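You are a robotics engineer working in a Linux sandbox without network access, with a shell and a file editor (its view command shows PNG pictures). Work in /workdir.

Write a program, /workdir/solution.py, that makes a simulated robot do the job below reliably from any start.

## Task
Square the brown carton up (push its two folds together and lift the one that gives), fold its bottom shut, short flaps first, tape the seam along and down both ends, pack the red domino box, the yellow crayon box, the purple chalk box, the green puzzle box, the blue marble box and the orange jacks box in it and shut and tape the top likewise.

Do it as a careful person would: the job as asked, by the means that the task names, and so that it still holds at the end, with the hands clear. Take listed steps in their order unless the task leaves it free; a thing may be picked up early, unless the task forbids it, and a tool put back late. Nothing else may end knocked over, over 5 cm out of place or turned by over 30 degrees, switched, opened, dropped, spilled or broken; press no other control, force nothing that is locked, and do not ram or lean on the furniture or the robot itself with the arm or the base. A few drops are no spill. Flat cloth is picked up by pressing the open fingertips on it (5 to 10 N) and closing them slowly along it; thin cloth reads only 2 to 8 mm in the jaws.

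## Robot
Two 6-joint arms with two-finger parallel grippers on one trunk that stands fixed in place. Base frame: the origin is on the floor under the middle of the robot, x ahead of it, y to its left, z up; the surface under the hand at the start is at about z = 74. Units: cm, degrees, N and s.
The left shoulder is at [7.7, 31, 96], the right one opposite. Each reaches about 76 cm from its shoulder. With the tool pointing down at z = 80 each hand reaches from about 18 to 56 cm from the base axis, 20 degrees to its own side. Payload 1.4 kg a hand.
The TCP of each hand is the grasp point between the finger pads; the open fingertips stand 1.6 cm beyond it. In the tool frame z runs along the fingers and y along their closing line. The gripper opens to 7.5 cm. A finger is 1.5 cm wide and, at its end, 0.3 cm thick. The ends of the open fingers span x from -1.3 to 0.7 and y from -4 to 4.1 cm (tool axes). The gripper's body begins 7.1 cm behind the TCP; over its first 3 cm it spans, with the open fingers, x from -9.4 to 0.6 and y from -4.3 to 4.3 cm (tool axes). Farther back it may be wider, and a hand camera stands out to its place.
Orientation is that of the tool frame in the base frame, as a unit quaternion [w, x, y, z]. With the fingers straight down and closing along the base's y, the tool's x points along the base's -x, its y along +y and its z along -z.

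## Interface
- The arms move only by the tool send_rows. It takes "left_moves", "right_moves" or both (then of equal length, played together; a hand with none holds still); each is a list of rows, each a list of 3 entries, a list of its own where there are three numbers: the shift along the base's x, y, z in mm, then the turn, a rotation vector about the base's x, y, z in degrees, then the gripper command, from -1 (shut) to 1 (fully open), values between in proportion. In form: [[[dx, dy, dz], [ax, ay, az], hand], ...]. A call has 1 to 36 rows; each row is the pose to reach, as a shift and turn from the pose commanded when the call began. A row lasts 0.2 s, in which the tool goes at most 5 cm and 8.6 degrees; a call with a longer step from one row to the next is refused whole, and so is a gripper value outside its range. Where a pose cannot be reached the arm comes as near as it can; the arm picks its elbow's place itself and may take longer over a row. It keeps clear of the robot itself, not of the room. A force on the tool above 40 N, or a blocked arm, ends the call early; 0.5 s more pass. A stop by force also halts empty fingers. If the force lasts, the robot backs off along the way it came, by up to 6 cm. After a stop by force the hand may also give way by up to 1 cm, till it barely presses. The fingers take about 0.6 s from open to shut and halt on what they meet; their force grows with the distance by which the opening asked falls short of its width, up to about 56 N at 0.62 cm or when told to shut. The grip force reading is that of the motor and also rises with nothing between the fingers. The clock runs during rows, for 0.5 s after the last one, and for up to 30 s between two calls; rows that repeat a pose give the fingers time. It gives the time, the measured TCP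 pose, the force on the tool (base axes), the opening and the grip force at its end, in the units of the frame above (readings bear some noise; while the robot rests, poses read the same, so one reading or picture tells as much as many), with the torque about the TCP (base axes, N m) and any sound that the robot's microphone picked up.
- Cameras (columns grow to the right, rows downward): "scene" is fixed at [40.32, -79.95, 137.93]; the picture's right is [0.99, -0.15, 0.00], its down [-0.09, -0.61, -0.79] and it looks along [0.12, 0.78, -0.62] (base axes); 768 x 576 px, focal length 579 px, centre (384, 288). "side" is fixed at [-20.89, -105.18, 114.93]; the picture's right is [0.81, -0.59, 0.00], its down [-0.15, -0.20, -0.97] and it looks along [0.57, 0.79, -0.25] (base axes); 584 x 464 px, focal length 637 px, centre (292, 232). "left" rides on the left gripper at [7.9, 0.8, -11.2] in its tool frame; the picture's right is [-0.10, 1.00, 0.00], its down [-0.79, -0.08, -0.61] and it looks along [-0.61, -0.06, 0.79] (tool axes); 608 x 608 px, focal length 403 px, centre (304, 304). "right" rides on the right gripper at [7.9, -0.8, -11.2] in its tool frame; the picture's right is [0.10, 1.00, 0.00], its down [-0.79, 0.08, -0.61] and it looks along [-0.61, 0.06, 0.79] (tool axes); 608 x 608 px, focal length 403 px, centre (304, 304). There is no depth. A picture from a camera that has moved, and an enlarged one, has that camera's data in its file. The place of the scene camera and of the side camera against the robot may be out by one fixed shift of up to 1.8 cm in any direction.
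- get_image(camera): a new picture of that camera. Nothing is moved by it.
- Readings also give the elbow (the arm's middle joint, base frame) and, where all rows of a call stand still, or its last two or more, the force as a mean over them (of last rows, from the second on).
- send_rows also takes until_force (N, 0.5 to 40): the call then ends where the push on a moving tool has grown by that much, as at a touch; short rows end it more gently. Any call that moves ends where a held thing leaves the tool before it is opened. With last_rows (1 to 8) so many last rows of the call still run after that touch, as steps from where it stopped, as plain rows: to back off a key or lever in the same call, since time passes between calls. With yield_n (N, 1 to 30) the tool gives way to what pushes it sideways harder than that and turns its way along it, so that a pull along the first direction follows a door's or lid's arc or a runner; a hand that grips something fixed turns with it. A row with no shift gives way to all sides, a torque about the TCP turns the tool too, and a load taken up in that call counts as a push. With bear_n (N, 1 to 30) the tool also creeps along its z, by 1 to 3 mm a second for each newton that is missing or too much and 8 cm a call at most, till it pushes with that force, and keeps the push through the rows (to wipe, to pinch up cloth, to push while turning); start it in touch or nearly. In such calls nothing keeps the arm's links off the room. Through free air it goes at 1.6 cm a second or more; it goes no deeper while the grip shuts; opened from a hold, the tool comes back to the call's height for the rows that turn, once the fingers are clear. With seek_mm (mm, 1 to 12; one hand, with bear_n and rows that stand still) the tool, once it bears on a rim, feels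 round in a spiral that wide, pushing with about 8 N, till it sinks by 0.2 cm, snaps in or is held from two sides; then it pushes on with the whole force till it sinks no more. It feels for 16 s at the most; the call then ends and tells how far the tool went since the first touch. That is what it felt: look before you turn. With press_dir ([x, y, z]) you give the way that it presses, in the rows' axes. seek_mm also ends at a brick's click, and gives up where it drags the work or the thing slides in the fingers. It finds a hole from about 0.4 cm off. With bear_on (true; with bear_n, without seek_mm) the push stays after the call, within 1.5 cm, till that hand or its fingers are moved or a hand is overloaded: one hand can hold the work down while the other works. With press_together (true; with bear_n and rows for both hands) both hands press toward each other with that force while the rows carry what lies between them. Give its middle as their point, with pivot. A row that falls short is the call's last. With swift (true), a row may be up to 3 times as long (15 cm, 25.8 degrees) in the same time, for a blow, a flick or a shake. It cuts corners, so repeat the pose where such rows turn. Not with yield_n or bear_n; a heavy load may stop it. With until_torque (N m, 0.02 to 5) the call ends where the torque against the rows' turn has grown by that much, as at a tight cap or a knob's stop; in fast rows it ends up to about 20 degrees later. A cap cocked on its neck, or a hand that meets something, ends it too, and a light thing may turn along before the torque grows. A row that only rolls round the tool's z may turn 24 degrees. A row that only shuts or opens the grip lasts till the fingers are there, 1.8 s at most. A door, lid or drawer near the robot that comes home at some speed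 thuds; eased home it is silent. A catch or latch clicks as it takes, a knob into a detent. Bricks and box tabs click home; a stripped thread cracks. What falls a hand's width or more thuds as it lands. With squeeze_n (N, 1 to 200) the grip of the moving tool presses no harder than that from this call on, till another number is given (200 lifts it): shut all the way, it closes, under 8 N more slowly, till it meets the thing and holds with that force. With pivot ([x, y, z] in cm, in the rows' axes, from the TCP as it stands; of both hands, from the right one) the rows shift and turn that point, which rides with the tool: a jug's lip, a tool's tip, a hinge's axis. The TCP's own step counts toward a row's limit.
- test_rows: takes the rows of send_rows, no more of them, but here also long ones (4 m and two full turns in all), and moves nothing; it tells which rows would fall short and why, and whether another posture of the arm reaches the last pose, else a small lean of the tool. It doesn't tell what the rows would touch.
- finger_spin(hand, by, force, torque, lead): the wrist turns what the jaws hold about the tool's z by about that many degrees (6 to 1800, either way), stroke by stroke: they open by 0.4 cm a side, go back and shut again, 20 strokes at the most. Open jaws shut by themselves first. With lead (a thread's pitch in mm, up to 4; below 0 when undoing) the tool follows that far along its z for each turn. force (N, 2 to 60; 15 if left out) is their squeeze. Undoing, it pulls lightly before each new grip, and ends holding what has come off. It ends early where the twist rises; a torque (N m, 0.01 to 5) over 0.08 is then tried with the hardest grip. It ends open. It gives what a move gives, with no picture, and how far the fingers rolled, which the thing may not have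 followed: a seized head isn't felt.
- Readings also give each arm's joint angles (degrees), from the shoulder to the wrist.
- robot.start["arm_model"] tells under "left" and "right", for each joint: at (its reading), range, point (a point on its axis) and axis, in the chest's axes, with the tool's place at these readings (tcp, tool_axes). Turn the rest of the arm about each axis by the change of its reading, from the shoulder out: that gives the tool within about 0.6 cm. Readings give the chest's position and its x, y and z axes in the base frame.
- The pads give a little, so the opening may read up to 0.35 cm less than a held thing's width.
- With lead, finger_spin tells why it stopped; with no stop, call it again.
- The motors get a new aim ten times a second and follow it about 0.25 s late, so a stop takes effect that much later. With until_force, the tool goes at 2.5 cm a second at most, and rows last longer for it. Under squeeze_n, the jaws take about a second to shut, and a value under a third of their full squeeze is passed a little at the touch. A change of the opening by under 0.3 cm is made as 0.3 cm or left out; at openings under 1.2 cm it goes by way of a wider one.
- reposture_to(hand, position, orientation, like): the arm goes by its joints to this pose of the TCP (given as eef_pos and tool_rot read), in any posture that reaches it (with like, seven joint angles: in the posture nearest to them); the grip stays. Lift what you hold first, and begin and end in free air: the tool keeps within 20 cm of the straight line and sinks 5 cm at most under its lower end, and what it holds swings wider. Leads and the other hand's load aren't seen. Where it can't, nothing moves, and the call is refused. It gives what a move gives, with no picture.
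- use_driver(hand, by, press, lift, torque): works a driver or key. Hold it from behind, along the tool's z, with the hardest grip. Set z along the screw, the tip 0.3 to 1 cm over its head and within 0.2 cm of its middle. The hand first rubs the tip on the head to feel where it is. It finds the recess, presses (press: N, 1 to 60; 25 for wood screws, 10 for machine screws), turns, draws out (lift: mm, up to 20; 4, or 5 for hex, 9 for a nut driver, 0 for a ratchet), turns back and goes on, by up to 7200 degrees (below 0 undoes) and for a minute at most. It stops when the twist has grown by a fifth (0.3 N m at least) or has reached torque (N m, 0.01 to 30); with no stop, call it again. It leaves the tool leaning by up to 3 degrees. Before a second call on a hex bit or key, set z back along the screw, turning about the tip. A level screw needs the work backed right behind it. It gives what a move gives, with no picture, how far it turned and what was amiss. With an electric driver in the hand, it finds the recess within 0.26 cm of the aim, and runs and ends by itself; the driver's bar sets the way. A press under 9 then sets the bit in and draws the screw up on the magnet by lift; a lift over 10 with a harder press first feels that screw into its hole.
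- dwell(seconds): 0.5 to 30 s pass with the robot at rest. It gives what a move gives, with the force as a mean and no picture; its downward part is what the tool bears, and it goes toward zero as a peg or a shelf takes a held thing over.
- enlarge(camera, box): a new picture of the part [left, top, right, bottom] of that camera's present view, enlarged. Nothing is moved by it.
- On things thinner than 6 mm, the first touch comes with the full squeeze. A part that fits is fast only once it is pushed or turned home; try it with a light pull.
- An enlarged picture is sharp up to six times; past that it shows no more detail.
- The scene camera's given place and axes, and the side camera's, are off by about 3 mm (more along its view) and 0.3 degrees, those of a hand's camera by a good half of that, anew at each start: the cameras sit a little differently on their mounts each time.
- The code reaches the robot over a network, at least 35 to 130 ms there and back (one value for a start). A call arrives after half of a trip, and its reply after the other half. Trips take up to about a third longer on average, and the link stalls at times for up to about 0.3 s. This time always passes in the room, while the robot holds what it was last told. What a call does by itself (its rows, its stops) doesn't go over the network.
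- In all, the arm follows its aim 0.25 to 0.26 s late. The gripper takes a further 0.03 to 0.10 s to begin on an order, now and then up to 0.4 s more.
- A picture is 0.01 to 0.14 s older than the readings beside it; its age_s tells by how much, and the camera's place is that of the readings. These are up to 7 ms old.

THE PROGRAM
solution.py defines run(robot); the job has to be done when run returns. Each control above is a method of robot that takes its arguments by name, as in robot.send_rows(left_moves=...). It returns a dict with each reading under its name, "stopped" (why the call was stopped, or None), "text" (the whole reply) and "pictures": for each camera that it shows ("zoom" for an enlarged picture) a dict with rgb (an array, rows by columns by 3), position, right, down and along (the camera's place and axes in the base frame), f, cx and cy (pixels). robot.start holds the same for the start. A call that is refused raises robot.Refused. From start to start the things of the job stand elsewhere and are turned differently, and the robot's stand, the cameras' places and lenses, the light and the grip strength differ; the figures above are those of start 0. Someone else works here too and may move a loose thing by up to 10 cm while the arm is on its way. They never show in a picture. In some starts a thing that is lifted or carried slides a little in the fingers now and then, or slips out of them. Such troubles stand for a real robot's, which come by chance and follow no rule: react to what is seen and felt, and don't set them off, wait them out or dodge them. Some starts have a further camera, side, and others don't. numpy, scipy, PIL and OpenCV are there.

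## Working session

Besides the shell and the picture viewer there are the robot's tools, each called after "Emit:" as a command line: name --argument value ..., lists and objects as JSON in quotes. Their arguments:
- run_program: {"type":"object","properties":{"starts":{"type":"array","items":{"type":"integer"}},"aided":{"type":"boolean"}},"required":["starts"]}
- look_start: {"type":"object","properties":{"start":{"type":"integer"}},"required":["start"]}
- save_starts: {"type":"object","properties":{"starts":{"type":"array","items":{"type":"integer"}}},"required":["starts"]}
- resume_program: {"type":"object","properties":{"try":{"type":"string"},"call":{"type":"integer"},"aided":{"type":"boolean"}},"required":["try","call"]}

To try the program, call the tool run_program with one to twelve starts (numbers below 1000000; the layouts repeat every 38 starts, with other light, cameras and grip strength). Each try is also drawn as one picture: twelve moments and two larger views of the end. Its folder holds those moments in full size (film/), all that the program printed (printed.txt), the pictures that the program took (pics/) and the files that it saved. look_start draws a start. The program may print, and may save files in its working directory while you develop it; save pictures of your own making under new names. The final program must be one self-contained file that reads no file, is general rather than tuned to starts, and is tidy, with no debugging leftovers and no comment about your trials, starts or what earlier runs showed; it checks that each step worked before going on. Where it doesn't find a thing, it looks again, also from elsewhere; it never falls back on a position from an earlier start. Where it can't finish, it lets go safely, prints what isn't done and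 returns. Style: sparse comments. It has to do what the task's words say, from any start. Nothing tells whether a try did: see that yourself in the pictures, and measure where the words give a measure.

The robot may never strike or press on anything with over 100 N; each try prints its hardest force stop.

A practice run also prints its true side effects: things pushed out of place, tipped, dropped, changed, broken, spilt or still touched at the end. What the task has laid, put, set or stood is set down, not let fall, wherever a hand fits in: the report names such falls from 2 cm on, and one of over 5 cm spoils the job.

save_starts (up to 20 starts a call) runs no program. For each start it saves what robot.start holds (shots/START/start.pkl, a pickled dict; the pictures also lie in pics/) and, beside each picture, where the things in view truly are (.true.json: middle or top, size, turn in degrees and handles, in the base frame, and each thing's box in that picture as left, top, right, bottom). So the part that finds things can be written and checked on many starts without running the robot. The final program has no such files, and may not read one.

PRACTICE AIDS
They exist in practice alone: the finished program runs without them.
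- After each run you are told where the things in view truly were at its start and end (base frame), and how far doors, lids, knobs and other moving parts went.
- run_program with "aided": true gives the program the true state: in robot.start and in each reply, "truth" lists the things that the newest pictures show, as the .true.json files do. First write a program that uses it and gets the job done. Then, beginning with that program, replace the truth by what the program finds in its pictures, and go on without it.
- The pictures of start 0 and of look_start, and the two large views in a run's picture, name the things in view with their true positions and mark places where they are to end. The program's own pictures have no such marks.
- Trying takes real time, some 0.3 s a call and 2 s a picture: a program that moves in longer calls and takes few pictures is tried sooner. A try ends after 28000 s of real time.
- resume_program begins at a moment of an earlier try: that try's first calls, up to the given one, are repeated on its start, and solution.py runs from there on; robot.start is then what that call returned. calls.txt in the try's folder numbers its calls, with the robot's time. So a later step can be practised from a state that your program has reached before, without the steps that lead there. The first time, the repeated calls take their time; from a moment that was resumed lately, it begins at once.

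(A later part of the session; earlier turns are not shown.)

```bash
cd /workdir; cat src2/i_job.py | sed -n 460,780p
```

```text
            drift = np.clip(bot.miss("right") @ v - pinned, -0.7, 2.5)
            more = np.clip(more - 1.5 * (bot.tip("left") - apply(on_flap(angle), arm.tip)) @ way, -1, 5)
        arm.tip = FINGERTIP
        bot.press(left=-22 * Z, right=-3 * Z)
        bot.move(right=shifted(bot.goal("right"), 5 * Z + 3 * u), push={"right": 0 * Z}, step=1)
        self.see_carton([self.upper(90, 90, 90)], reach=2, free=["right"])
        expect(self.pressing("left", 0, 2), "the long flaps are not down")

    def hold_down(self):
        """The left hand presses on the seam near its left end."""
        bot, B = self.bot, self.hinges()
        T = reaching(apply(B, (-8.3, 0, 0.4)), aim(leaning(B[:3, 0], 40), -B[:3, 0]), vec(0.5, 0, 1.6))
        if bot.idle(["left"]):
            bot.jaws(left=6.5, rows=2)
            self.approach(left=shifted(T, 7 * Z))
            bot.settle("left")
            bot.move(left=shifted(T, 2.2 * Z), push={"left": -4 * Z}, step=1)
        elif gap(bot.goal("left"), T)[0] > 2.5:
            bot.move(left=shifted(bot.goal("left"), 2 * Z), push={"left": 0 * Z}, step=0.6)
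            bot.move(left=shifted(T, 2.2 * Z))
        else:
            return
        bot.move(left=T, push={"left": -18 * Z}, opening={"left": 3.6}, step=0.6)

    def tape_reaches(self, length):
        """Whether tape is to be seen down the right end wall, and this far along the seam."""
        for bearing in (-15, 20):
            B = self.hinges()
            close = self.glance("right", apply(B, (6, 0, -2)), 30, rot(Z, bearing) @ B[:3, 0], 45)
            views = self.see_carton([self.upper(90, 90, 90)], reach=2, views=[close] if close else [])
            down, along = self.tape_seen(self.hinges(), views)
            if down > 4 and along > length:
                return True
        return False

    def tape_half(self, length):
        """Tapes the right end, so that the tape then reaches this far along the seam."""
        for force in (5, 6, 7):
            if not self.held:
                self.pick_gun()
            if self.bot.idle(["left"]):
                self.hold_down()
                if length < 15:
                    self.see_carton(self.standing([(90, 90, 90), (40, 90, 90), (90, 90, 40)]), reach=2)
                    expect(min(self.things["carton"][0].flaps) == 90, "the long flaps are not down")
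            self.strip(self.hinges(), force, self.hold_down)
            self.rest_gun()
            if length > 15:
                self.let_up()
            if self.tape_reaches(length):
                return self.let_up()
        raise Failure("the tape does not stick")

    def let_up(self):
        if not self.bot.idle(["left"]):
            self.bot.move(left=shifted(self.bot.goal("left"), 4 * Z), push={"left": 0 * Z}, step=1)
            self.see_carton(free=HANDS)

    def fold_and_tape(self):
        """Folds the upper flaps down from where they stand, and lays the first strip."""
        near, short, far = self.things["carton"][0].flaps
        self.stage_gun()
        if self.things["carton"][0].limp:
            self.true_up()
            self.slide(self.landing, within=(6, 13))
        else:
            self.slide(self.spot, within=(2, 6) if far < 20 else (4, 8))
        if near < 40:
            if short < 45:
                self.flap_states = FLAP_STATES[:3]
                self.fold_short_flaps(120)
            self.flap_states = FLAP_STATES[2:8]
            self.fold_far_flap(far)
            self.flap_states = FLAP_STATES[5:10]
            self.fold_near_flap()
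        self.flap_states = FLAP_STATES[6:]
        self.tape_half(12)

    def tape_on(self):
        self.stage_gun()
        self.slide(self.spot, within=(3, 7))
        self.tape_half(20.5)

    def turn_over(self):
        if self.things["carton"][0].roll == -90:
            self.slide(self.spot, within=(4, 8))
            self.tumble()
        if self.things["carton"][0] is LYING:
            self.flap_states = FLAP_STATES[:1]
            self.set_on_end(UPRIGHT)

    def way_in(self, name):
        """The toy's poses from over the carton down to its place, where it stands on its inner edge."""
        x, side = SLOTS[name][0], np.sign(SLOTS[name][1])
        last = pose(SLOTS[name], rot(X, 21 * side)) @ pose(side * TOYS[name][1] / 2 * Y)
        poses = [pose((0.4 * x, 0, 19.5)), pose((0.85 * x, 0, 9)),
                 pose(last[:3, 3] * (0.93, 0.55, 1) + 4 * Z, rot(X, 13 * side)), last]
        return [self.where("carton") @ P @ pose(R=rot(Z, 180 * (x < 0))) for P in poses]

    def stow(self, name):
        """Lowers the toy that the right hand holds into the carton, and takes the hand out."""
        bot, arm = self.bot, self.bot.arm["right"]
        self.approach(right=self.way_in(name)[0] @ arm.grip)
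        way = [T @ arm.grip for T in self.way_in(name)]
        stops = (0.25, 0.6, 1), (1,), (0.4, 0.75)
        bot.creep("right", [blend(a, b, t) for a, b, ts in zip(way, way[1:], stops) for t in ts])
        bot.move(right=way[3], step=0.5, turn=2)
        expect(abs(bot.width("right") - TOYS[name][1]) < 0.6, f"the {name} box has left the hand")
        arm.weight = 0.0
        bot.press(right=-2 * Z, rows=3)
        bot.press(right=0 * Z, rows=1)
        bot.jaws(right=TOYS[name][1] + 0.9)
        del self.held["right"]
        arm.carry()
        short = max(0.0, bot.miss("right")[2] - 0.7) * Z
        bot.move(right=[shifted(way[3], short - 2.2 * way[3][:3, 2] + 0.5 * Z), shifted(way[2], short)], step=0.9)
        bot.move(right=[shifted(way[1], short), way[0]], opening={"right": 1}, step=1.8)

    def look_inside(self):
        """The toys whose colour the carton shows more of than at the last look."""
        T, before = self.where("carton"), self.inside
        view = self.glance("right", T[:3, 3] + 4 * Z, 29, T[:3, 0], 75)
        self.see_carton(reach=2, views=[view] if view else [])
        if view:
            within = over_carton(self.where("carton"), CELLS)
            self.inside = {name: 0.25 * from_above(view, name, 4)[1][within].sum() for name in TOYS}
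        return [name for name in TOYS if self.inside[name] > before[name] + 3]

    def find_fallen(self, name):
        (shape, T), before = self.things["carton"], self.inside
        near = name in TOYS and shape is UPRIGHT and gap(T, self.where(name))[0] < 22
        if not (near and name in self.look_inside()):
            with suppress(Failure):
                return self.find(name)
            expect(near and self.see_inside(name).fair, f"the {name} is not to be found")
        del self.things[name]
        self.inside = before
        for attempt in range(4):
            if self.fish_out(name, attempt):
                return

    def see_inside(self, name):
        """Finds a toy in the carton, where it may lie askew on others."""
        bot, C, views, found = self.bot, self.where("carton"), [], []
        target = apply(C, 4 * Z)
        bot.shut("right")
        for eye in ((7, 0, 33), (-2, 3, 33), (-2, -3, 33)):
            bot.travel("right", watching(target, apply(C, eye), C[:3, 0]))
            views.append(bot.view("right"))
            self.see_carton(reach=3, turn=8, views=views)
            C = self.where("carton")
            target = next((p + 4 * Z for p in spots(views[-1], name, 5, 4, 4) if over_carton(C, p)), target)
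        for shape, level, yaw in product(toy_sides(name), (0.7, 3.7), (0, 90)):
            T = locate(views, shape, shifted(placed(*target[:2], yaw), level * Z), 3, 45).T
            found += [Sighting(views, shape, turned(T, rot(T[:3, 0], roll), apply(T, shape.size[2] * Z)),
                               (0.8, 0.8, 0.5, 0.3, 0.2), nudged, (2, 2, 1.5, 10, 10, 20)) for roll in (0, -22, 22)]
        return max(found, key=lambda s: s.evidence - 0.45 * s.count)

    def ways_to(self, shape, T):
        """Ways into the carton to a toy, the best first: their merit, the grip, the opening and the hand's poses."""
        C, rim, found = self.where("carton"), UPRIGHT.corners[:, 2].max(), []
        for flip, lean, twist, tilt, spare in product((0, 180), (0, 12, 24, 36), (0, 15, -15, 30, -30),
                                                      (0, 11, -11, 22, -22), (2.8, 1.7)):
            grip, opening = toy_grip(shape.size, flip, lean, 0, 2.0), min(7.5, shape.size[1] + spare)
            goal = T @ pose(Z * 2 * sind(abs(tilt)), rot(Z, twist) @ rot(X, tilt)) @ grip
            middle, top = (C[:3, 3] - goal[:3, 3]) * (1, 1, 0), TABLE + 23 - goal[2, 3]
            way = [shifted(goal, t * middle + up * Z) for t, up in ((0.7, top), (0.2, 7), (0, 3), (0, 0))]
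            pts = np.vstack([apply(inv(C) @ U, outline(opening)) for U in way])
            room = np.maximum(((LONG, WIDE) - np.abs(pts[:, :2])).min(1), pts[:, 2] - rim).min()
            if room > -0.3 and goal[2, 2] < -0.7 and self.bot.arm["right"].margin(*way) > 3:
                cost = (abs(twist) + abs(tilt)) / 40 + lean / 200 - 0.5 * opening
                found.append((min(room, 0.8) - cost, grip, opening, way))
        return sorted(found, key=lambda f: -f[0])

    def fish_out(self, name, attempt):
        """Takes a fallen toy out of the carton again, and lays it on the table. Tells whether it could."""
        bot, seen = self.bot, self.see_inside(name)
        ways = self.ways_to(seen.shape, seen.T)[attempt:attempt + 5]
        options = ((grip, opening, way, T) for _, grip, opening, way in ways
                   for T in self.handy_places(name, seen.shape) if self.ease("right", T @ grip, opening) > 0.3)
        grip, opening, way, place = next(options, [None] * 4)
        if not seen.fair or way is None:
            return False
        bot.jaws(right=opening)
        bot.travel("right", way[0])
        with suppress(Failure):
            bot.creep("right", [*(blend(way[0], way[1], t) for t in (0.5, 0.8)), *way[1:3]])
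            expect(np.linalg.norm(bot.miss("right")) < 1.4, "the hand has met something")
            bot.move(right=way[3], step=0.6)
            if np.linalg.norm(bot.miss("right")) < 1.4:
                bot.jaws(right=0, squeeze=TOY_SQUEEZE, rows=7)
                if abs(bot.width("right") - seen.shape.size[1]) < 0.7:
                    bot.arm["right"].carry(seen.shape, shifted(grip, max(bot.miss("right")[2], 0) * Z), TOY_WEIGHT)
                    self.held["right"] = name, seen.shape, place, opening
                else:
                    bot.jaws(right=opening)
        bot.move(right=[U for U in way[:0:-1] if U[2, 3] > bot.read("right")[2, 3] + 1] + way[:1], step=1.2)
        if "right" in self.held:
            self.put("right", place, opening)
        return name in self.things

    def handy_places(self, name, shape):
        """Free places beside the carton, the best for the right hand first."""
        found = self.free_places(name, np.arange(27, 54, 3), np.arange(-11, 11, 3), (0, 30, 60, 90, -40, 180, 210),
                                 [block((-14, 14), (-11, 11), (-1, 9), None, self.where("carton"))], shape)
        best = placed(38, -3, 30)
        found.sort(key=lambda p: gap(p[1], best)[0] + abs(wrap(yaw_of(p[1]) - yaw_of(best), 180)) / 15 - min(p[0], 6))
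        return [T for room, T in found[:110] if room > 2]

    def pack(self, name):
        size = TOYS[name]
        grip, opening = toy_grip(size, 0, 24 if SLOTS[name][0] else 3, 0, 1.7), size[1] + 2

        def handy(T):
            return max((self.ease("right", slid(T, (0, 0, turn)) @ grip, opening, [name]), turn) for turn in (0, 180))

        def places():
            return (T for T in self.handy_places(name, self.things[name][0]) if handy(T)[0] > 0.8)

        def plan():
            shape, T = self.things[name]
            ease, turn = handy(T)
            if ease < 0.2 or shape.size != size:
                raise Moved(f"the {name} box has moved")
            self.things[name] = shape, slid(T, (0, 0, turn))
            return grip, opening, np.eye(4)

        if name not in self.things:
            return
        self.slide(vec(np.clip(self.spot[0] - 4, 40, 43), -26), within=(2.5, 6))
        for _ in range(5):
            if self.things[name][0].size != size:
                self.draw_near(name)
            elif handy(self.where(name))[0] < 0.6:
                self.move_toy(name, places)
        self.take("right", name, plan, TOY_SQUEEZE, size[1], TOY_WEIGHT)
        self.stow(name)
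        if name not in self.look_inside() and not self.see_inside(name).fair:
            with suppress(Failure):
                self.search(name, toy_sides(name))
            expect(name not in self.things, f"the {name} box is not in the carton")

    def recover(self):
        """Lets go, and sees how the carton has been left."""
        self.let_go()
        if self.table is None:
            return
        shape = self.things["carton"][0]
        if shape.roll == 0:
            shapes = [carton(0, wall) for wall in (2, 25, 50, 70, 90, 110)] + [carton(-90)]
        elif shape is LYING:
            shapes = [LYING, UPRIGHT]
        else:
            shapes = self.standing(self.flap_states) + [LYING] * (shape.roll < 0 and shape.flaps[0] == 90)
        views = self.see_carton(shapes, reach=6, turn=30, free=HANDS)
        shape, T = self.things["carton"]
        if shape.roll % 180 and shape.wall == 90 and len(self.flap_states) > 1:
            views += filter(None, (self.glance(h, T[:3, 3] + shape.middle * Z, 40) for h in HANDS
                                   if all(view.camera != h for view in views)))
            self.see_flaps(views)

    def see_flaps(self, views):
        """Finds the angles at which the upper flaps have been left standing."""
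        def best(states, T):
            return max((Sighting(views, self.upper(*state), T) for state in states), key=lambda s: s.evidence)

        seen = best(self.flap_states, self.where("carton"))
        for i in (1, 2, 0) if seen.shape.flaps[0] < 90 else ():
            old = seen.shape.flaps
            angles = [a for a in range(old[i] - 15, old[i] + 16, 3) if 0 <= a <= 90]
            seen = best([(*old[:i], a, *old[i + 1:]) for a in angles], seen.T)
        self.things["carton"] = seen.shape, seen.T

    def persist(self, step, *args):
        """Does a step; after a mishap, puts things in order and does it again."""
        mishaps = 0.0
        while True:
            try:
                if mishaps:
                    self.recover()
                return step(*args)
            except Exception as trouble:
                mishaps += 0.5 if isinstance(trouble, Moved) else 1
                if mishaps >= 5:
                    raise

    def steps(self):
        def seal(end):
            return [(f"folding the {end} shut", self.fold_and_tape),
                    (f"turning the carton for the {end}'s second strip", lambda: self.slide(self.spot, half_turn=True)),
                    (f"taping the {end}'s second end", self.tape_on)]

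        return [("finding the carton", self.calibrate), ("finding the other things", self.survey),
                ("making room", self.make_room), ("squaring the carton", self.square),
                ("standing it on end", self.stand), *seal("bottom"), ("turning it upright", self.turn_over),
                *[(f"packing the {name} box", lambda name=name: self.pack(name)) for name in TOYS],
                *seal("top"), ("putting the tape gun back", self.return_gun)]

    def leave(self):
        """Lets go of everything, and takes the hands clear."""
        for step in (self.let_go, self.return_gun, lambda: self.bot.stand_back(BENCH)):
            try:
                step()
            except Exception as trouble:
                print("While clearing up:", trouble)


def run(robot):
    job = Job(robot)
    steps = job.steps()
    for i, (what, step) in enumerate(steps):
        try:
            job.persist(step)
        except Exception as trouble:
            print(f"Stopped: {trouble}. Not done: {', '.join(what for what, _ in steps[i:])}.")
            break
    else:
        print("The carton is packed and taped.")
    job.leave()
```

```bash
cd /workdir; cat runs/130_start64/log.txt | cut -c1-200 | sed -n 1,140p
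```

```text
  found carton 0 (53.4,-31.4,-83) None
  cal sllllllllrrrrrrrrs [0 1 2 2 1 2 2 2 2 1 1 2 1 1 1 1 2 0] (53.6,-31.4,-83) [-0.7  0.2  0.4 -0.3 -1.5 -4.1] [-0.1 -0.  -0.1  3.5  0.1 -0.1]
CHECKPOINT cal call 57 t 88.5 real 96
   carton(53.6,-31.4,-83) sign(84.7,-28.5,-0) gun(58.4,-61.0,10)e[-1.   0.1]-0 red(45.4,6.8,4)e[-1.3  0.8]-1 yellow(56.4,3.0,83)e[-0.   0.1]-4 purple(45.6,-0.6,2)e[-0.3  0.2]-0 green(64.2,23.2,53)e[-0
CHECKPOINT survey call 73 t 113.1 real 126
  !! STOP release:1374>jaws:864 row 1 (row 1: the arm can't take that pose from this posture; short by 0.0 cm and 3.0 degrees)
   carton(53.6,-31.4,-83) sign(84.7,-28.5,-0) gun(58.4,-61.0,10)e[-1.   0.1]-0 red(45.4,6.8,4)e[-1.3  0.8]-1 green(64.2,23.2,53)e[-0.2  0.3]1 blue(53.6,13.7,-15)e[-0.3  0.2]-1 purple(45.0,29.0,-20)e[-
  spot [ 49. -13.]
CHECKPOINT room call 142 t 229.6 real 219
  see square:1968>lay_out:1561 (49.0,-24.0,-90)->(50.3,-25.9,-88) r0 w2 n277 sh0.97 sc0.87 v1 | [50.4, -18.5, 74.2] yaw -88.0 tilt 0 wall 2.0 
  see square:1968>lay_out:1561 (49.0,-24.0,-90)->(49.6,-25.0,-88) r0 w2 n277 sh0.98 sc0.87 v1 | [49.8, -17.7, 74.2] yaw -88.0 tilt 0 wall 2.0 
CHECKPOINT square call 244 t 401.2 real 402
  see stand:2120>set_on_end:2112 (49.0,-8.2,-90)->(51.3,-5.7,-88) r0 w93 n930 sh0.56 sc0.32 v3 | [51.6, -5.1, 74.2] yaw -88.0 tilt 0 wall 87.6 
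  !! FAIL stand:2120>set_on_end:2113 the carton has not come to stand
  see g:2859>recover:2606 (51.3,-5.7,-88)->(51.3,-5.3,-88) r0 w90 n351 sh0.86 sc0.55 v1 | [51.6, -5.1, 74.2] yaw -88.0 tilt 0 wall 87.6 
  see stand:2120>set_on_end:2112 (49.0,-8.2,-90)->(50.1,-6.1,-87) r-90 w90 n872 sh0.57 sc0.29 v3 | [42.8, -6.5, 86.1] yaw -86.0 tilt 90 wall 86.3 
CHECKPOINT stand call 290 t 480.9 real 465
  see true_up:2138>see_shear:2124 (50.1,-6.1,-87)->(50.1,-6.0,-87) r-90 w90 n852 sh0.54 sc0.32 v3 | [42.8, -6.5, 86.1] yaw -86.0 tilt 90 wall 86.3 
  see fold_and_tape:2422>fold_short_flaps:2221 (50.2,-6.0,-86)->(50.6,-4.4,-67) r-90 w90 n655 sh0.47 sc0.15 v3 | [43.5, -6.8, 86.1] yaw -67.0 tilt 90 wall 86.2 fbf=-6 lbf=71
  see fold_and_tape:2424>fold_far_flap:2314 (50.6,-4.4,-67)->(50.0,-5.2,-70) r-90 w90 n329 sh0.30 sc0.05 v2 | [43.1, -8.7, 86.1] yaw -69.0 tilt 90 wall 92.4 bbf=75 fbf=-6 lbf=89 rbf=-8
  see fold_and_tape:2424>fold_far_flap:2325 (50.0,-5.2,-70)->(47.5,-3.9,-74) r-90 w90 n373 sh0.54 sc0.34 v2 | [40.6, -6.9, 86.1] yaw -73.0 tilt 90 wall 92.4 bbf=90 fbf=-6 lbf=90 rbf=-5
  !! FAIL fold_and_tape:2424>fold_far_flap:2326 the far flap is not down
  see g:2859>recover:2606 (47.5,-3.9,-74)->(46.3,-4.1,-74) r-90 w90 n846 sh0.55 sc0.31 v3 | [39.3, -6.7, 86.1] yaw -74.0 tilt 90 wall 90.7 bbf=53 fbf=-6 lbf=88 rbf=-5
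  see slide:1661>clamp:1639 (49.0,-13.0,-90)->(48.9,-13.0,-87) r-90 w90 n867 sh0.47 sc0.26 v3 | [41.8, -13.1, 86.1] yaw -87.0 tilt 90 wall 87.2 bbf=52 fbf=-6 lbf=85 rbf=-5
  see fold_and_tape:2424>fold_far_flap:2314 (48.9,-13.0,-87)->(49.3,-12.8,-88) r-90 w90 n424 sh0.58 sc0.31 v2 | [42.0, -13.0, 86.1] yaw -88.0 tilt 90 wall 87.4 bbf=76 fbf=-6 lbf=88 rbf=-5
  see fold_and_tape:2424>fold_far_flap:2325 (49.3,-12.8,-88)->(48.7,-12.8,-89) r-90 w90 n442 sh0.50 sc0.28 v2 | [41.2, -13.0, 86.1] yaw -89.0 tilt 90 wall 87.4 bbf=90 fbf=-6 lbf=90 rbf=-5
  see fold_and_tape:2426>fold_near_flap:2357 (48.7,-12.8,-89)->(49.2,-12.9,-89) r-90 w90 n546 sh0.49 sc0.17 v2 | [42.0, -13.0, 86.1] yaw -89.0 tilt 90 wall 87.4 bbf=88 fbf=90 lbf=90 rbf=-5
  held [-0.5  0.2  0.2  0.3  0.1 -0.6] mid [ 49.8 -39.7  98.8] tilt 90 ([50.3, -39.3, 98.1], 90)
  !! FAIL tape_half:2397>strip:1861 the roller is not on the carton
  see g:2859>recover:2606 (49.2,-12.9,-89)->(47.7,-11.5,-89) r-90 w90 n942 sh0.48 sc0.22 v3 | [40.4, -10.9, 86.1] yaw -90.0 tilt 90 wall 87.5 bbf=53 fbf=50 lbf=89 rbf=-3
  see fold_and_tape:2428>tape_half:2395 (47.7,-11.3,-90)->(47.4,-11.3,-90) r-90 w90 n339 sh0.53 sc0.15 v2 | [40.1, -10.9, 86.1] yaw -90.0 tilt 90 wall 87.4 bbf=90 fbf=90 ftf=2 lbf=90
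  held [-0.2  0.1  0.3  1.1 -0.1 -2.7] mid [ 47.6 -37.6  98.9] tilt 90 ([48.0, -37.5, 98.2], 89)
  !! FAIL tape_half:2397>strip:1861 the roller is not on the carton
  see g:2859>recover:2606 (47.4,-11.3,-90)->(47.5,-9.0,-95) r-90 w90 n930 sh0.53 sc0.28 v3 | [40.1, -8.6, 86.1] yaw -94.0 tilt 90 wall 87.4 bbf=53 fbf=53 lbf=89 rbf=-3
  see slide:1661>clamp:1639 (49.0,-13.0,-90)->(49.6,-13.2,-91) r-90 w90 n932 sh0.56 sc0.31 v3 | [42.4, -12.6, 86.1] yaw -91.0 tilt 90 wall 87.4 bbf=53 fbf=53 lbf=89 rbf=-3
  see fold_and_tape:2428>tape_half:2395 (49.6,-13.2,-91)->(49.6,-13.1,-91) r-90 w90 n344 sh0.61 sc0.22 v2 | [42.3, -12.6, 86.1] yaw -91.0 tilt 90 wall 87.4 bbf=90 fbf=90 lbf=90
  held [-0.1  0.3  0.4  0.4  0.3 -1.8] mid [ 49.4 -39.7  99.2] tilt 90 ([49.9, -39.3, 98.6], 90)
  !! FAIL tape_half:2397>strip:1861 the roller is not on the carton
  see g:2859>recover:2606 (49.6,-13.1,-91)->(49.4,-10.9,-95) r-90 w90 n945 sh0.58 sc0.26 v3 | [42.1, -10.5, 86.1] yaw -95.0 tilt 90 wall 87.4 bbf=53 fbf=53 lbf=89 rbf=-2
  see fold_and_tape:2428>tape_half:2395 (49.4,-10.9,-95)->(49.5,-11.3,-95) r-90 w90 n338 sh0.65 sc0.32 v2 | [42.2, -10.4, 86.1] yaw -95.0 tilt 90 wall 87.4 bbf=90 fbf=90 lbf=90
  held [-0.5  0.1  0.2  1.  -0.  -2.7] mid [ 47.2 -37.6  99. ] tilt 90 ([47.6, -37.4, 98.3], 90)
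  !! FAIL tape_half:2397>strip:1861 the roller is not on the carton
ABORT Failure('the roller is not on the carton') [('main', 2888), ('_persisting', 2865), ('persist', 2632), ('g', 2859), ('fold_and_tape', 2428), ('tape_half', 2397), ('strip', 1861), ('expect', 43)]
  TRUE abort [42.2, -10.4, 86.2] yaw -95.0 tilt 90 wall 87.4 bbf=90 fbf=90 lbf=90 rbf=-3
```

```bash
cd /workdir; grep -n "push_short_flaps" runs/130_start64/trace.txt | cut -c1-260 | head -40; ls runs/130_start64/*.png | head -60 | xargs -n1 basename | tr '\n' ' '
```

```text
211:321 push_short_flaps:2238>jaws:864 l [ 37.4   4.2 105.3] e[ 0.   0.1 -0.1] r1 w5.0 r [ 32.7 -16.  101.8] e[ 0.1 -0.3  0.2] r0 w4.97
214:329 push_short_flaps:2240>settle:838 l [49.  9. 96.] e[-0.2  0.1 -0.2] r1 w5.0
215:330 push_short_flaps:2240>settle:838 l [49.6  8.9 96.7] e[ 0.4 -0.   0.6] r1 w5.0
216:331 push_short_flaps:2240>settle:838 l [49.1  9.  95.7] e[-0.1  0.  -0.4] r0 w5.0
217:332 fold_short_flaps:2220>push_short_flaps:2241 l [49.4  5.5 96.2] e[-0.   0.   0.1] r0 w5.0 r [ 51.  -17.4  96.1] e[ 0.1  0.2 -0. ] r1 w4.97
218:333 fold_short_flaps:2220>push_short_flaps:2244 l [49.6  4.5 96.3] e[0.  0.2 0.2] r1 w5.0 p[ 0. -2. -0.] r [ 50.9 -16.4  95.2] e[ 0.1 -0.1 -0.9] r1 w4.97 p[-0.  2. -0.]
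219:334 fold_short_flaps:2220>push_short_flaps:2244 l [50.   3.1 96. ] e[0.3 0.4 0.3] r1 w5.0 p[ 0. -2. -1.] r [ 50.9 -15.3  94.9] e[ 0.2 -0.6 -0.8] r1 w4.97 p[-0.  2. -1.]
220:335 fold_short_flaps:2220>push_short_flaps:2244 l [50.   2.1 95.4] e[0.3 0.8 0.6] r1 w5.0 p[ 0. -2. -2.] r [ 50.7 -14.9  93.7] e[ 0.1 -1.6 -1.1] r3 w4.97 p[-0.  2. -2.]
221:336 fold_short_flaps:2220>push_short_flaps:2244 l [50.   1.4 94.6] e[0.2 1.2 1. ] r1 w5.0 p[ 0. -2. -4.] r [ 50.9 -15.   92.3] e[ 0.3 -2.8 -1.4] r6 w4.97 p[-0.  2. -4.]
222:338 fold_short_flaps:2220>push_short_flaps:2244 l [50.2  1.  93.9] e[0.3 1.5 1.7] r2 w5.0 p[ 0. -1. -6.] r [ 51.1 -15.   90.8] e[ 0.6 -3.5 -1.4] r6 w4.97 p[-0.  1. -6.]
223:340 fold_short_flaps:2220>push_short_flaps:2244 l [50.3  0.8 93.3] e[0.4 1.7 2.7] r3 w4.97 p[-0.  0. -8.] r [ 51.1 -15.   90.6] e[ 0.6 -3.8  0. ] r6 w4.97 p[ 0. -0. -8.]
224:342 fold_short_flaps:2220>push_short_flaps:2244 l [50.9  1.5 91. ] e[1.1 2.3 2. ] r4 w4.97 p[-0.  2. -8.] r [ 51.1 -15.1  90.6] e[ 0.6 -3.8  1.6] r6 w4.97 p[ 0. -2. -8.]
225:344 fold_short_flaps:2220>push_short_flaps:2244 l [48.5  2.7 84.3] e[-1.4  3.1 -3.5] r9 w5.0 p[-0.  4. -7.] r [ 51.2 -15.3  90.5] e[ 0.6 -3.6  2.7] r5 w4.97 p[ 0. -4. -7.]
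226:345 fold_short_flaps:2220>push_short_flaps:2250 l [49.9  0.6 92.6] e[ 0.1  0.4 -1. ] r1 w5.0 r [ 50.5 -12.8  93.8] e[-0.1 -0.6  0.2] r2 w4.97
227:346 fold_short_flaps:2220>push_short_flaps:2251 l [49.6  2.5 98.6] e[-0.1  0.3 -0.5] r1 w5.0 r [ 50.9 -14.3  99.2] e[ 0.2 -0.   0.1] r1 w4.97
film.png s001_search_scene.png s002_calibrate_scene.png s003_calibrate_scene.png s004_calibrate_left.png s005_calibrate_left.png s006_calibrate_left.png s007_calibrate_left.png s008_calibrate_left.png s009_calibrate_left.png s010_calibrate_left.png s011_calibrate_left.png s012_calibrate_right.png s013_calibrate_right.png s014_calibrate_right.png s015_calibrate_right.png s016_calibrate_right.png s017_calibrate_right.png s018_calibrate_right.png s019_calibrate_right.png s020_calibrate_scene.png s021_survey_scene.png s022_survey_scene.png s023_survey_right.png s024_survey_right.png s025_survey_left.png s026_survey_left.png s027_take_left.png s028_take_right.png s029_take_right.png s030_see_sleeve_scene.png s031_approach_scene.png s032_approach_left.png s033_approach_right.png s034_see_carton_scene.png s035_approach_scene.png s036_approach_left.png s037_approach_right.png s038_see_carton_scene.png s039_approach_scene.png s040_approach_left.png s041_approach_right.png s042_see_sleeve_scene.png s043_approach_scene.png s044_approach_left.png s045_approach_right.png s046_see_sleeve_scene.png s047_approach_scene.png s048_approach_left.png s049_see_carton_scene.png s050_see_carton_left.png s051_see_carton_right.png s052_see_carton_scene.png s053_approach_scene.png s054_approach_left.png s055_see_carton_scene.png s056_see_carton_left.png s057_see_carton_right.png s058_take_right.png s059_see_gun_right.png 
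```

```bash
cd /workdir; cat src2/d_bot.py
```

```text
# ---------------------------------------------------------------- motion

FINGER = np.array([(0.7, 0, 1.6), (-1.3, 0, 1.6), (0.7, 0.3, 1.6), (-1.3, 0.3, 1.6), (0.7, 0, -0.5), (-3.2, 0, -0.5),
                   (-1, 1.0, -0.5), (0.7, 0, -3), (-5.6, 0, -3), (-1.5, 2.0, -3), (0.7, 0, -6.5), (-8.8, 0, -6.5),
                   (-0.5, 3.3, -6.5), (-4, 3.5, -6.5)])
PALM = np.array([(x, y, z) for x in (-9.4, -4.4, 0.6) for y in (-4.5, 0, 4.5) for z in (-7.1, -11)])
LENS, SIGHT = vec(7.9, 0, -11.2), unit(vec(-0.61, 0, 0.79))
FINGER_EDGES = [(0, 4), (4, 7), (7, 10), (1, 5), (5, 8), (8, 11), (2, 6), (3, 6), (6, 9), (9, 12), (9, 13), (13, 11)]
MOST_LEAD = 9.9
TRUNK_FRONT, TRUNK_TOP = 18.0, 87.0
TRUNK = np.array(list(product((-8, TRUNK_FRONT), (-40, 40), (80, TRUNK_TOP))))


@lru_cache(maxsize=None)
def outline(opening):
    """Points strewn over the hand, in the tool's frame."""
    finger = np.vstack([np.linspace(FINGER[i], FINGER[j], 4) for i, j in FINGER_EDGES]) + (0, opening / 2, 0)
    camera = LENS + 1.6 * np.vstack([np.eye(3), -np.eye(3)])
    neck = [(-4.4 + 3.8 * cosd(a), 3.8 * sind(a), z) for a in range(0, 360, 45) for z in (-14, -18)]
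    return np.vstack([finger, finger * (1, -1, 1), PALM, camera, np.linspace(LENS, (1, 0, -12), 4), neck])


class Arm(Linkage):
    """What one arm is meant to do, and the command that makes its soft joints do it."""

    def __init__(self, hand):
        super().__init__(hand)
        self.name, self.nominal, self.mount = hand, Linkage(hand), np.zeros(6)
        self.goal = self.sent = self.turning = None
        self.adrift = False
        self.opening, self.push, self.way, self.trim = 7.5, np.zeros(3), np.zeros(6), np.zeros(6)
        self.lag = np.array([-STICTION, STICTION])
        self.carry()

    def carry(self, shape=None, grip=np.eye(4), weight=0.0, tip=FINGERTIP):
        """What the hand holds, the tool's pose in that thing's frame, its weight and the tool's point that counts."""
        self.load = apply(inv(grip), shape.rows[::3, 0]) if shape else np.zeros((0, 3))
        self.grip, self.weight, self.tip = grip, weight, tip

    def strength(self, T, push):
        """The share of this push that the arm can give before it counts as blocked."""
        q = self.ik(T)[0]
        return min(1.0, MOST_LEAD / (gap(self.fk(q + self.give(q, push, self.tip)), self.fk(q))[0] + 1e-6))

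    def command(self, T, push):
        q, push = self.ik(T)[0], push * self.strength(T, push)
        moved = np.abs(q - self.turning) > 0.15
        self.way = np.where(moved, np.sign(q - self.turning), self.way)
        self.turning = np.where(moved, q, self.turning)
        lead = self.give(q, push, self.tip)
        if self.weight:
            lead += self.give(q, Z * self.weight, apply(inv(self.grip), 2.5 * Z))
        q = np.clip(q + lead + self.trim + np.where(self.way > 0, self.lag[1], self.lag[0]), Q_LOW, Q_HIGH)
        q[2] = max(q[2], FORE_BEND + 6)
        return self.nominal.fk(q)

    def learn(self, before, now):
        """Notes by how much each joint has stopped short of its command, after a move through free air."""
        short = np.clip(self.nominal.ik(self.sent)[0] - now, -2.5, 2.5)
        for side, sign in enumerate((-1, 1)):
            telling = (self.way == sign) & ((now - before) * sign > 2)
            self.lag[side] += 0.35 * telling * (short - self.lag[side])

    def pieces(self, q, opening):
        """The arm as convex pieces, each of points and a radius."""
        shoulder, elbow, pitch, wrist, T = self.chain(q)
        fingers = [(apply(T, (FINGER + (0, opening / 2, 0)) * (1, s, 1)), 0.0) for s in (-1, 1)]
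        links = ((apply(T, (-4.4, 0, -12)), wrist, 3.8, 2), (wrist, pitch, 4.6, 3), (pitch, elbow, 3.8, 6),
                 (elbow, shoulder, 4.3, 6), (apply(T, LENS), apply(T, (1, 0, -13)), 1.6, 3))
        return fingers + [(apply(T, PALM), 0.0)] + [(np.linspace(a, b, n), r) for a, b, r, n in links]

    def from_trunk(self, q):
        balls = self.balls(q)
        balls = balls[np.linalg.norm(balls[:, :3] - self.base, axis=1) > 12]
        off = balls[:, [0, 2]] - (TRUNK_FRONT, TRUNK_TOP)
        return (np.linalg.norm(off.clip(0), axis=1) + off.max(1).clip(None, 0) - balls[:, 3] / 2).min()

    def balls(self, q, opening=None):
        pieces = self.pieces(q, self.opening if opening is None else opening) + [(apply(self.fk(q), self.load), 0.0)]
        return np.vstack([np.column_stack([pts, np.full(len(pts), r)]) for pts, r in pieces])


def distance(balls, others):
    return (np.linalg.norm(balls[:, None, :3] - others[:, :3], axis=2) - balls[:, 3:] - others[:, 3]).min()


class Bot:
    """Moves the hands through poses given in the base frame, and takes pictures."""

    def __init__(self, robot):
        self.robot, self.last, self.heard = robot, robot.start, ""
        self.arm = {h: Arm(h) for h in HANDS}
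        self.scene, self.scene_error = robot.start["pictures"]["scene"], np.zeros(6)
        self.obstacles, self.gains, self.table = {}, {}, None
        for h, arm in self.arm.items():
            arm.opening, arm.turning = self.width(h), self.joints(h)
            arm.sent, arm.goal = self.reported(h), self.read(h)

    def reported(self, hand):
        w, x, y, z = self.last[hand + "_tool_rot"]
        return pose(self.last[hand + "_eef_pos"], Rotation.from_quat([x, y, z, w]).as_matrix())

    def joints(self, hand):
        return self.arm[hand].nominal.ik(self.reported(hand))[0]

    def read(self, hand):
        return self.arm[hand].fk(self.joints(hand))

    def goal(self, hand):
        return self.arm[hand].goal

    def width(self, hand):
        return float(self.last[hand + "_gripper_width"])

    def tip(self, hand):
        return apply(self.read(hand), self.arm[hand].tip)

    def miss(self, hand):
        return self.tip(hand) - apply(self.goal(hand), self.arm[hand].tip)

    def idle(self, hands=HANDS):
        return [h for h in hands if not np.any(self.arm[h].push)]

    def cramped(self, hand, T):
        """Whether this command takes the arm close to the trunk or to the other arm."""
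        return self.room(hand, self.arm[hand].nominal.ik(T)[0], but=("table", *self.obstacles)) < 1.5

    def send(self, rows, opening=None, **options):
        """Sends commands as they are, splitting long steps. Returns the reason if they were cut short."""
        rows = {h: [self.arm[h].sent] + r for h, r in rows.items()}
        fine = {h: [] for h in rows}
        for i in range(1, len(next(iter(rows.values())))):
            steps = np.array([gap(r[i - 1], r[i]) for r in rows.values()]) / (4.9, 8.4)
            n = max(1, int(np.ceil(steps.max())))
            for h, r in rows.items():
                fine[h] += [blend(r[i - 1], r[i], (k + 1) / n) for k in range(n)]
        count, grips = len(next(iter(fine.values()))), {}
        for h in fine:
            arm = self.arm[h]
            old, arm.opening = arm.opening, (opening or {}).get(h, arm.opening)
            grips[h] = np.clip(2 * np.linspace(old, arm.opening, count + 1)[1:] / 7.5 - 1, -1, 1)
        for first in range(0, count, 36):
            moves = {}
            for h, r in fine.items():
                arm = self.arm[h]
                moves[h + "_moves"] = [[(10 * (T[:3, 3] - arm.sent[:3, 3])).tolist(),
                                        to_rotvec(T[:3, :3] @ arm.sent[:3, :3].T).tolist(), float(grip)]
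                                       for T, grip in zip(r[first:first + 36], grips[h][first:])]
            try:
                if any(self.cramped(h, T) for h, r in fine.items() for T in r[first:first + 36][::-2]):
                    verdict = self.robot.test_rows(**moves)["text"]
                    expect("fall short" not in verdict, verdict)
                self.last = self.robot.send_rows(**moves, **options)
            except self.robot.Refused as refusal:
                raise Failure(f"a move was refused: {refusal}")
            for h, r in fine.items():
                self.arm[h].sent = r[first:first + 36][-1]
            self.heard += "".join(line for line in self.last["text"].splitlines() if line.startswith("heard"))
            why = self.last["stopped"] or "; ".join(str(v) for k, v in self.last.items() if "out of reach" in k)
            if why and not self.resume(why, min(36, count - first)):
                halted, meant = HANDS if self.last["stopped"] else list(fine), {h: self.arm[h].sent for h in HANDS}
                for h in halted:
                    lag = 0 if self.last["stopped"] else np.where(self.arm[h].way > 0, *self.arm[h].lag[::-1])
                    self.arm[h].sent, self.arm[h].adrift = self.arm[h].nominal.fk(self.joints(h) + lag), True
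                # a pinched flap that turns on its crease is reported as lost, though the jaws still have it
                lost = re.search(r"row (\d+) \((\w+) hand\).*left the tool", why)
                if lost and not self.arm[lost[2]].weight and self.width(lost[2]) > 0.1:
                    done = min(first + int(lost[1]), count - 1)
                    return self.send({h: fine.get(h, [meant[h]] * count)[done:] for h in HANDS}, **options)
                for h in halted:
                    self.arm[h].goal, self.arm[h].push, self.arm[h].trim = self.read(h), np.zeros(3), np.zeros(6)
                return why
        return None

    def resume(self, why, rows):
        """A soft wrist that ends a call under a light load passes for blocked; then the commands are given anew."""
        blocked = re.search(rf"row {rows} \((\w+) hand\): the arm was blocked", why)
        arm = blocked and self.arm[blocked[1]]
        if not arm or not (arm.weight or np.any(arm.push)) or np.linalg.norm(self.miss(arm.name)) > 4.5:
            return False
        for hand in (OTHER[arm.name], arm.name):
            self.anchor(hand)
        return not any(arm.adrift for arm in self.arm.values())

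    def anchor(self, hand):
        """After the robot has changed a command by itself: sets it to the one that is on record here."""
        arm = self.arm[hand]
        arm.adrift, (x, y, z, w) = True, Rotation.from_matrix(arm.sent[:3, :3]).as_quat()
        with suppress(self.robot.Refused):
            self.last = self.robot.reposture_to(hand=hand, position=arm.sent[:3, 3].tolist(), orientation=[w, x, y, z],
                                                like=self.last[hand + "_joint angles"])
            arm.adrift = bool(self.last["stopped"])

    def press_together(self, force, rows):
        """For a moment, presses the shut hands toward each other harder than commands alone can."""
        still = [[[0, 0, 0], [0, 0, 0], -1]] * rows
        self.last = self.robot.send_rows(left_moves=still, right_moves=still, bear_n=force, press_together=True)
        for hand in HANDS:
            self.anchor(hand)

    def play(self, poses, push=None, **options):
        """One row for each pose; a hand's push changes evenly to the new one on the way."""
        poses = {**{h: [self.goal(h)] for h in push or {}}, **poses}
        count, rows = max(len(p) for p in poses.values()), {}
        for h, path in poses.items():
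            arm = self.arm[h]
            old, new = arm.push, np.asarray((push or {}).get(h, arm.push), float)
            rows[h] = [arm.command(path[min(i, len(path) - 1)], old + (new - old) * (i + 1) / count)
                       for i in range(count)]
            arm.goal, arm.push = path[-1], new
        why = self.send(rows, **options)
        if why:
            raise Failure(why)

    def move(self, step=2.5, turn=6.0, rows=1, **ways):
        """Straight lines through each hand's waypoints; the hands pass their waypoints together."""
        options = {k: ways.pop(k) for k in list(ways) if k not in HANDS}
        ways = {h: [self.goal(h)] + (w if isinstance(w, list) else [w]) for h, w in ways.items()}
        poses = {h: [] for h in ways}
        for i in range(1, max(len(w) for w in ways.values())):
            ends = {h: (w[min(i - 1, len(w) - 1)], w[min(i, len(w) - 1)]) for h, w in ways.items()}
            n = max(max(gap(*e)[0] / step, gap(*e)[1] / turn) for e in ends.values())
            n = max(rows, int(np.ceil(n - 1e-6)))
            for h, e in ends.items():
                poses[h] += [self.arm[h].eased(blend(*e, (k + 1) / n), self.arm[h].tip) for k in range(n)]
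        if not options and self.idle(poses) == list(poses):
            poses = {h: path + path[-1:] * 2 for h, path in poses.items()}
        self.play(poses, **options)

    def press(self, rows=4, **forces):
        self.play({h: [self.goal(h)] * rows for h in forces}, forces)

    def settle(self, *hands, within=0.2, tries=3):
        """In free air: trims the commands until the tips are where they are meant to be."""
        for _ in range(tries):
            off = [h for h in hands if np.linalg.norm(self.miss(h)) > within]
            if not off:
                break
            for h in off:
                arm = self.arm[h]
                error = arm.ik(arm.goal)[0] - self.joints(h)
                error[np.abs(error) < 0.2 * STICTION + 0.05] = 0
                reverse = error * arm.way < 0
                arm.trim = np.clip(arm.trim + np.where(reverse, 0.3, 0.9) * error, -2.5, 2.5)
                arm.way = np.where(error != 0, np.sign(error), arm.way)
            self.play({h: [self.goal(h)] * 2 for h in off})

    def creep(self, hand, path):
        """In free air, pose by pose: what the joints fall short by at each is added to the next command."""
        arm = self.arm[hand]
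        for T in path:
            self.move(**{hand: T}, step=1.4, turn=3.5)
            if np.linalg.norm(self.miss(hand)) < 2.5:
                arm.trim = np.clip(arm.trim + 0.75 * (arm.ik(arm.goal)[0] - self.joints(hand)), -3, 3)

    def back_off(self, hand):
        """Takes the hand away from what it is close to."""
        arm = self.arm[hand]
        for way in (3.2 * Z - 2.5 * arm.goal[:3, 2], 5 * Z, 5 * Z + 2 * X, 4 * Z + 4 * X):
            arm.goal = self.read(hand)
            if self.room(hand, self.joints(hand)) > 2:
                return
            with suppress(Failure):
                return self.move(**{hand: shifted(arm.goal, way)}, step=1.2)

    def jaws(self, rows=4, squeeze=None, **widths):
        """Sets the openings, in cm."""
        for h, w in widths.items():
            self.arm[h].opening = w
        options = {} if squeeze is None else {"squeeze_n": squeeze}
        if widths:
            self.send({h: [self.arm[h].sent] * rows for h in widths}, **options)

    def shut(self, *hands):
        """Shuts hands that are meant to be empty."""
        for rows in (2, 4):
            self.jaws(**{h: 0 for h in hands}, rows=rows)
            caught = {h: min(self.width(h) + 3, 7.5) for h in hands if self.width(h) > 1.0}
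            if not caught:
                return
        self.jaws(**caught)
        raise Failure("the fingers are not free")

    def room(self, hand, q, opening=None, but=()):
        """How far the arm, at these joint angles, keeps from all else, and its load from the table's edge."""
        arm, other = self.arm[hand], self.arm[OTHER[hand]]
        balls = arm.balls(q, opening)
        gaps = [distance(balls, other.balls(other.ik(other.goal)[0])) - 4.5, arm.from_trunk(q)]
        gaps += [(shape.clearance(apply(inv(T), balls[:, :3])) - balls[:, 3]).min()
                 for name, (shape, T) in self.obstacles.items() if name not in but]
        if "table" not in but:
            gaps.append((balls[:, 2] - balls[:, 3]).min() - TABLE - 3)
            if arm.weight:
                gaps.append(self.table.inset([(arm.fk(q) @ inv(arm.grip))[:3, 3]]) - 3)
        return min(gaps)

    def route(self, hand, stations, step):
        arm, path = self.arm[hand], [stations[0]]
        for a, b in zip(stations, stations[1:]):
            probe = [arm.fk(a + (b - a) * t) for t in np.linspace(0, 1, 5)]
            n = 4 * max(max(gap(A, B)[0] / step, gap(A, B)[1] / (2 * step)) for A, B in zip(probe, probe[1:]))
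            path += list(np.linspace(a, b, int(np.ceil(n)) + 1)[1:])
        return path

    def travel(self, hand, goal, step=3.5):
        """Goes by the joints, over or round whatever is in the way."""
        arm = self.arm[hand]
        ends = [self.goal(hand), arm.eased(goal, arm.tip)]
        if arm.margin(ends[1]) < -1:
            raise Failure(f"the {hand} hand cannot reach {goal[:3, 3].round()}")
        qs = [arm.ik(T)[0] for T in ends]
        tight = [min(self.room(hand, q), 2.5) - 0.3 for q in qs]

        def aside(T, up, back, out=0):
            U = shifted(T, up * Z + back * unit((arm.base - T[:3, 3]) * (1, 1, 0)) + out * arm.side * Y)
            return arm.ik(arm.eased(U, arm.tip))[0]

        def slack(path, floor):
            least = np.inf
            for i, q in enumerate(path):
                wanted = min(2.5, tight[0] + 0.5 * i, tight[1] + 0.5 * (len(path) - 1 - i))
                least = min(least, self.room(hand, q) - wanted)
                if least < floor:
                    break
            return least

        detours = [(0, 0), (5, 0), (10, 0), (16, 2), (3, 9), (11, 10), (20, 10), (8, 18), (3, 2, 16)]
        best = (-np.inf, None)
        for first, second in sorted(((a, b) for a in detours for b in detours), key=lambda p: sum(p[0] + p[1])):
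            vias = [aside(T, *d) for T, d in zip(ends, (first, second)) if any(d)]
            if all((q > Q_LOW).all() and (q < Q_HIGH).all() for q in vias):
                path = self.route(hand, [qs[0], *vias, qs[1]], step)
                best = max(best, (slack(path, best[0]), path), key=lambda b: b[0])
                if best[0] >= 0:
                    break
        if best[0] < -2:
            raise Failure(f"the {hand} hand finds no free way to {goal[:3, 3].round()}")
        if arm.adrift:
            self.anchor(hand)
        arm.trim = np.zeros(6)
        self.play({hand: [arm.fk(q) for q in best[1][1:]] + [ends[1]] * 3})
        if not arm.weight and not arm.adrift:
            arm.learn(best[1][max(-5, -len(best[1]))], self.joints(hand))

    def veil(self, hand, q, points):
        """The share of the points that the arm, at these joint angles, hides from the scene camera."""
        balls, eye = self.arm[hand].balls(q), np.asarray(self.scene["position"])
        rays = (points - eye) / np.linalg.norm(points - eye, axis=1, keepdims=True)
        off = np.linalg.norm(np.cross(balls[:, None, :3] - eye, rays), axis=2)
        return (off < 1.25 * balls[:, 3:] + 2.5).any(0).mean()

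    def rests(self, hand):
        """Joint angles at which the hand is up and out of the way."""
        arm = self.arm[hand]
        turns = [rot(Z, arm.side * azimuth) for azimuth in range(-30, 76, 15)]
        poses = [pose(arm.base + R @ vec(r, 0, 6), R @ aim(leaning(X, 10), -X)) for R in turns for r in (19, 28)]
        return [q for q, _ in map(arm.ik, poses) if self.room(hand, q) > 5]

    def stand_back(self, points, hands=HANDS):
        """Takes the hands up and out of the scene camera's way to the points."""
        for h in self.idle(hands):
            arm = self.arm[h]
            now = arm.ik(arm.goal)[0]
            choices = [now] * int(self.room(h, now) > 3) + self.rests(h)
            if choices:
                q = min(choices, key=lambda q: self.veil(h, q, points) + 0.002 * gap(arm.fk(q), arm.goal)[0])
                if q is not now:
                    self.travel(h, arm.fk(q))

    def make_way(self, hand, *poses):
        """Takes the other arm back if it is near the hand's way through these poses."""
        arm, other = self.arm[hand], self.arm[OTHER[hand]]
        stations = [arm.ik(arm.eased(T, arm.tip))[0] for T in (arm.goal, *poses)]
        way = np.vstack([arm.balls(a + t * (b - a)) for a, b in zip(stations, stations[1:]) for t in (0.5, 0.75, 1)])
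        if self.idle([other.name]) and distance(way, other.balls(other.ik(other.goal)[0])) < 7.5:
            rest = max(self.rests(other.name), default=None,
                       key=lambda q: min(12, distance(way, other.balls(q))) - 0.02 * gap(other.fk(q), other.goal)[0])
            if rest is not None:
                self.travel(other.name, other.fk(rest))

    def picture(self, camera, around=None, radius=0.0):
        """A new picture; of the scene camera, enlarged about a point."""
        if camera in HANDS:
            self.last = self.robot.dwell(seconds=0.5)
        if around is None or camera != "scene":
            return self.robot.get_image(camera=camera)["pictures"][camera]
        whole = View(self.scene, camera_pose(self.scene))
        height, width = whole.free.shape
        half = np.array([4 / 3, 1]) * whole.f * radius / np.linalg.norm(around - whole.T[:3, 3])
        half *= min(1.0, width / 2 / half[0], height / 2 / half[1])
        middle = np.clip(whole.project(around), half, (width, height) - half)
        box = [int(c) for c in (*(middle - half), *(middle + half))]
        return self.robot.enlarge(camera=camera, box=box)["pictures"]["zoom"]

    def lens(self, view):
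        """The true pose of a view's camera, as far as the errors of the robot are known."""
        if view.camera not in HANDS:
            return nudged(view.given, self.scene_error)
        arm = self.arm[view.camera]
        return nudged(arm.fk(view.joints) @ inv(arm.nominal.fk(view.joints)) @ view.given, arm.mount)

    def view(self, camera, around=None, radius=0.0, picture=None):
        picture = picture or self.picture(camera, around, radius)
        view = View(picture, camera_pose(picture))
        view.camera, view.given = camera, view.T
        view.joints = self.joints(camera) if camera in HANDS else None
        view.T = self.lens(view)
        for h, arm in self.arm.items():
            pieces = arm.pieces(self.joints(h), self.width(h))
            for pts, radius in pieces[:3] if h == camera else pieces:
                view.cover(pts, 1.25 * radius + (0.6 if h == camera else 1.2))
        if self.gains.get(camera) is None:
            self.gains[camera] = view.cast()
        view.develop(np.ones(3) if self.gains[camera] is None else self.gains[camera])
        return view


def camera_pose(picture):
    left, _, right = np.linalg.svd(np.column_stack([picture[k] for k in ("right", "down", "along")]).astype(float))
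    return pose(picture["position"], left @ right)


def watching(target, eye, side):
    """The tool's pose with its camera at the eye and the target in the free upper half of the picture."""
    sight = rot(Y, 14) @ SIGHT
    return reaching(eye, aim(np.asarray(target) - eye, side) @ aim(sight, X).T, LENS)
```

```bash
cd /workdir; cat > dev/psf.py <<'E'
import re,glob,sys,numpy as np
for f in sorted(glob.glob('runs/1[12]*_*/trace.txt')+glob.glob('runs/13*_*/trace.txt')):
    seqs=[];cur=[]
    for l in open(f):
        if 'push_short_flaps' in l and ' p[' in l:
            e=re.findall(r' e\[([^\]]*)\]',l)
            if len(e)==2: cur.append([np.array(x.split(),float) for x in e])
        elif cur and 'push_short_flaps' not in l: seqs.append(cur);cur=[]
    for s in seqs:
        n=np.array([[np.linalg.norm(a) for a in r] for r in s])
        print(f[5:-10],len(s),'L',' '.join('%.1f'%v for v in n[:,0]),' R',' '.join('%.1f'%v for v in n[:,1]))
E
python3 dev/psf.py | awk '{m=0; for(i=4;i<=NF;i++) if($i+0>m) m=$i+0; if (m>1.6) print; else n++} END{print n" others"}' | tail -60
```

```text
116_start12 2 L 1.2 2.6  R 1.2 2.9
116_start18 2 L 1.4 3.6  R 1.3 3.0
116_start24 2 L 1.2 3.2  R 1.3 2.9
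116_start28 3 L 1.2 3.5 4.8  R 1.4 3.0 4.5
116_start28 8 L 0.3 0.3 0.3 0.3 0.4 0.6 1.0 2.0  R 0.3 0.5 0.4 0.5 0.6 0.7 0.2 0.3
116_start29 2 L 1.2 3.3  R 1.3 3.0
116_start30 2 L 1.3 3.6  R 1.3 3.0
117_start0 2 L 1.1 3.3  R 1.1 2.8
117_start32 2 L 0.9 3.0  R 1.2 3.0
117_start34 2 L 1.1 3.5  R 1.3 2.9
117_start36 2 L 1.2 2.4  R 1.3 3.0
118_start1 3 L 1.5 3.7 5.0  R 1.0 2.7 4.2
118_start3 2 L 1.4 3.4  R 1.2 3.0
118_start4 2 L 0.8 2.7  R 1.2 3.0
118_start5 3 L 0.9 3.0 4.5  R 1.1 2.8 4.3
118_start70 3 L 1.4 3.7 4.9  R 1.1 2.9 4.3
120_start40 2 L 1.3 2.7  R 1.4 3.1
120_start45 8 L 0.1 0.3 0.2 0.2 0.1 0.2 1.1 1.0  R 0.3 0.6 0.6 0.7 0.8 1.6 2.8 3.6
120_start46 2 L 1.0 3.3  R 1.1 2.9
120_start47 2 L 1.4 3.6  R 1.2 3.1
120_start47 8 L 0.7 0.6 0.5 0.5 0.5 0.4 0.4 0.9  R 0.2 0.4 0.4 0.5 0.6 0.9 1.0 1.8
120_start48 2 L 1.0 3.1  R 1.2 2.9
120_start49 2 L 1.0 3.0  R 1.0 2.7
120_start49 8 L 0.4 0.8 0.9 0.8 0.7 0.7 0.9 1.7  R 0.3 0.5 0.5 0.5 0.7 1.1 0.9 1.0
126_start51 3 L 1.2 3.4 4.7  R 1.1 2.7 4.2
126_start51 8 L 0.2 0.4 0.4 0.5 0.4 0.7 0.9 1.9  R 0.2 0.4 0.6 0.7 0.7 0.8 0.6 0.5
126_start52 3 L 1.1 3.3 4.7  R 1.3 2.9 4.4
126_start53 2 L 1.1 3.1  R 1.1 2.8
126_start56 2 L 1.4 3.3  R 0.9 2.7
126_start57 2 L 1.1 3.0  R 1.5 3.1
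126_start88 2 L 1.2 3.4  R 1.4 3.2
130_start58 2 L 1.0 3.0  R 1.1 2.7
130_start59 2 L 1.1 3.0  R 1.0 2.8
130_start60 2 L 1.2 3.0  R 1.4 3.1
130_start61 3 L 1.1 3.3 4.7  R 1.4 3.1 4.6
130_start62 3 L 1.1 3.3 4.6  R 1.4 3.1 4.5
130_start64 8 L 0.3 0.6 1.0 1.6 2.3 3.2 3.2 4.9  R 0.9 1.0 1.9 3.1 3.8 3.8 4.2 4.5
78 others
```

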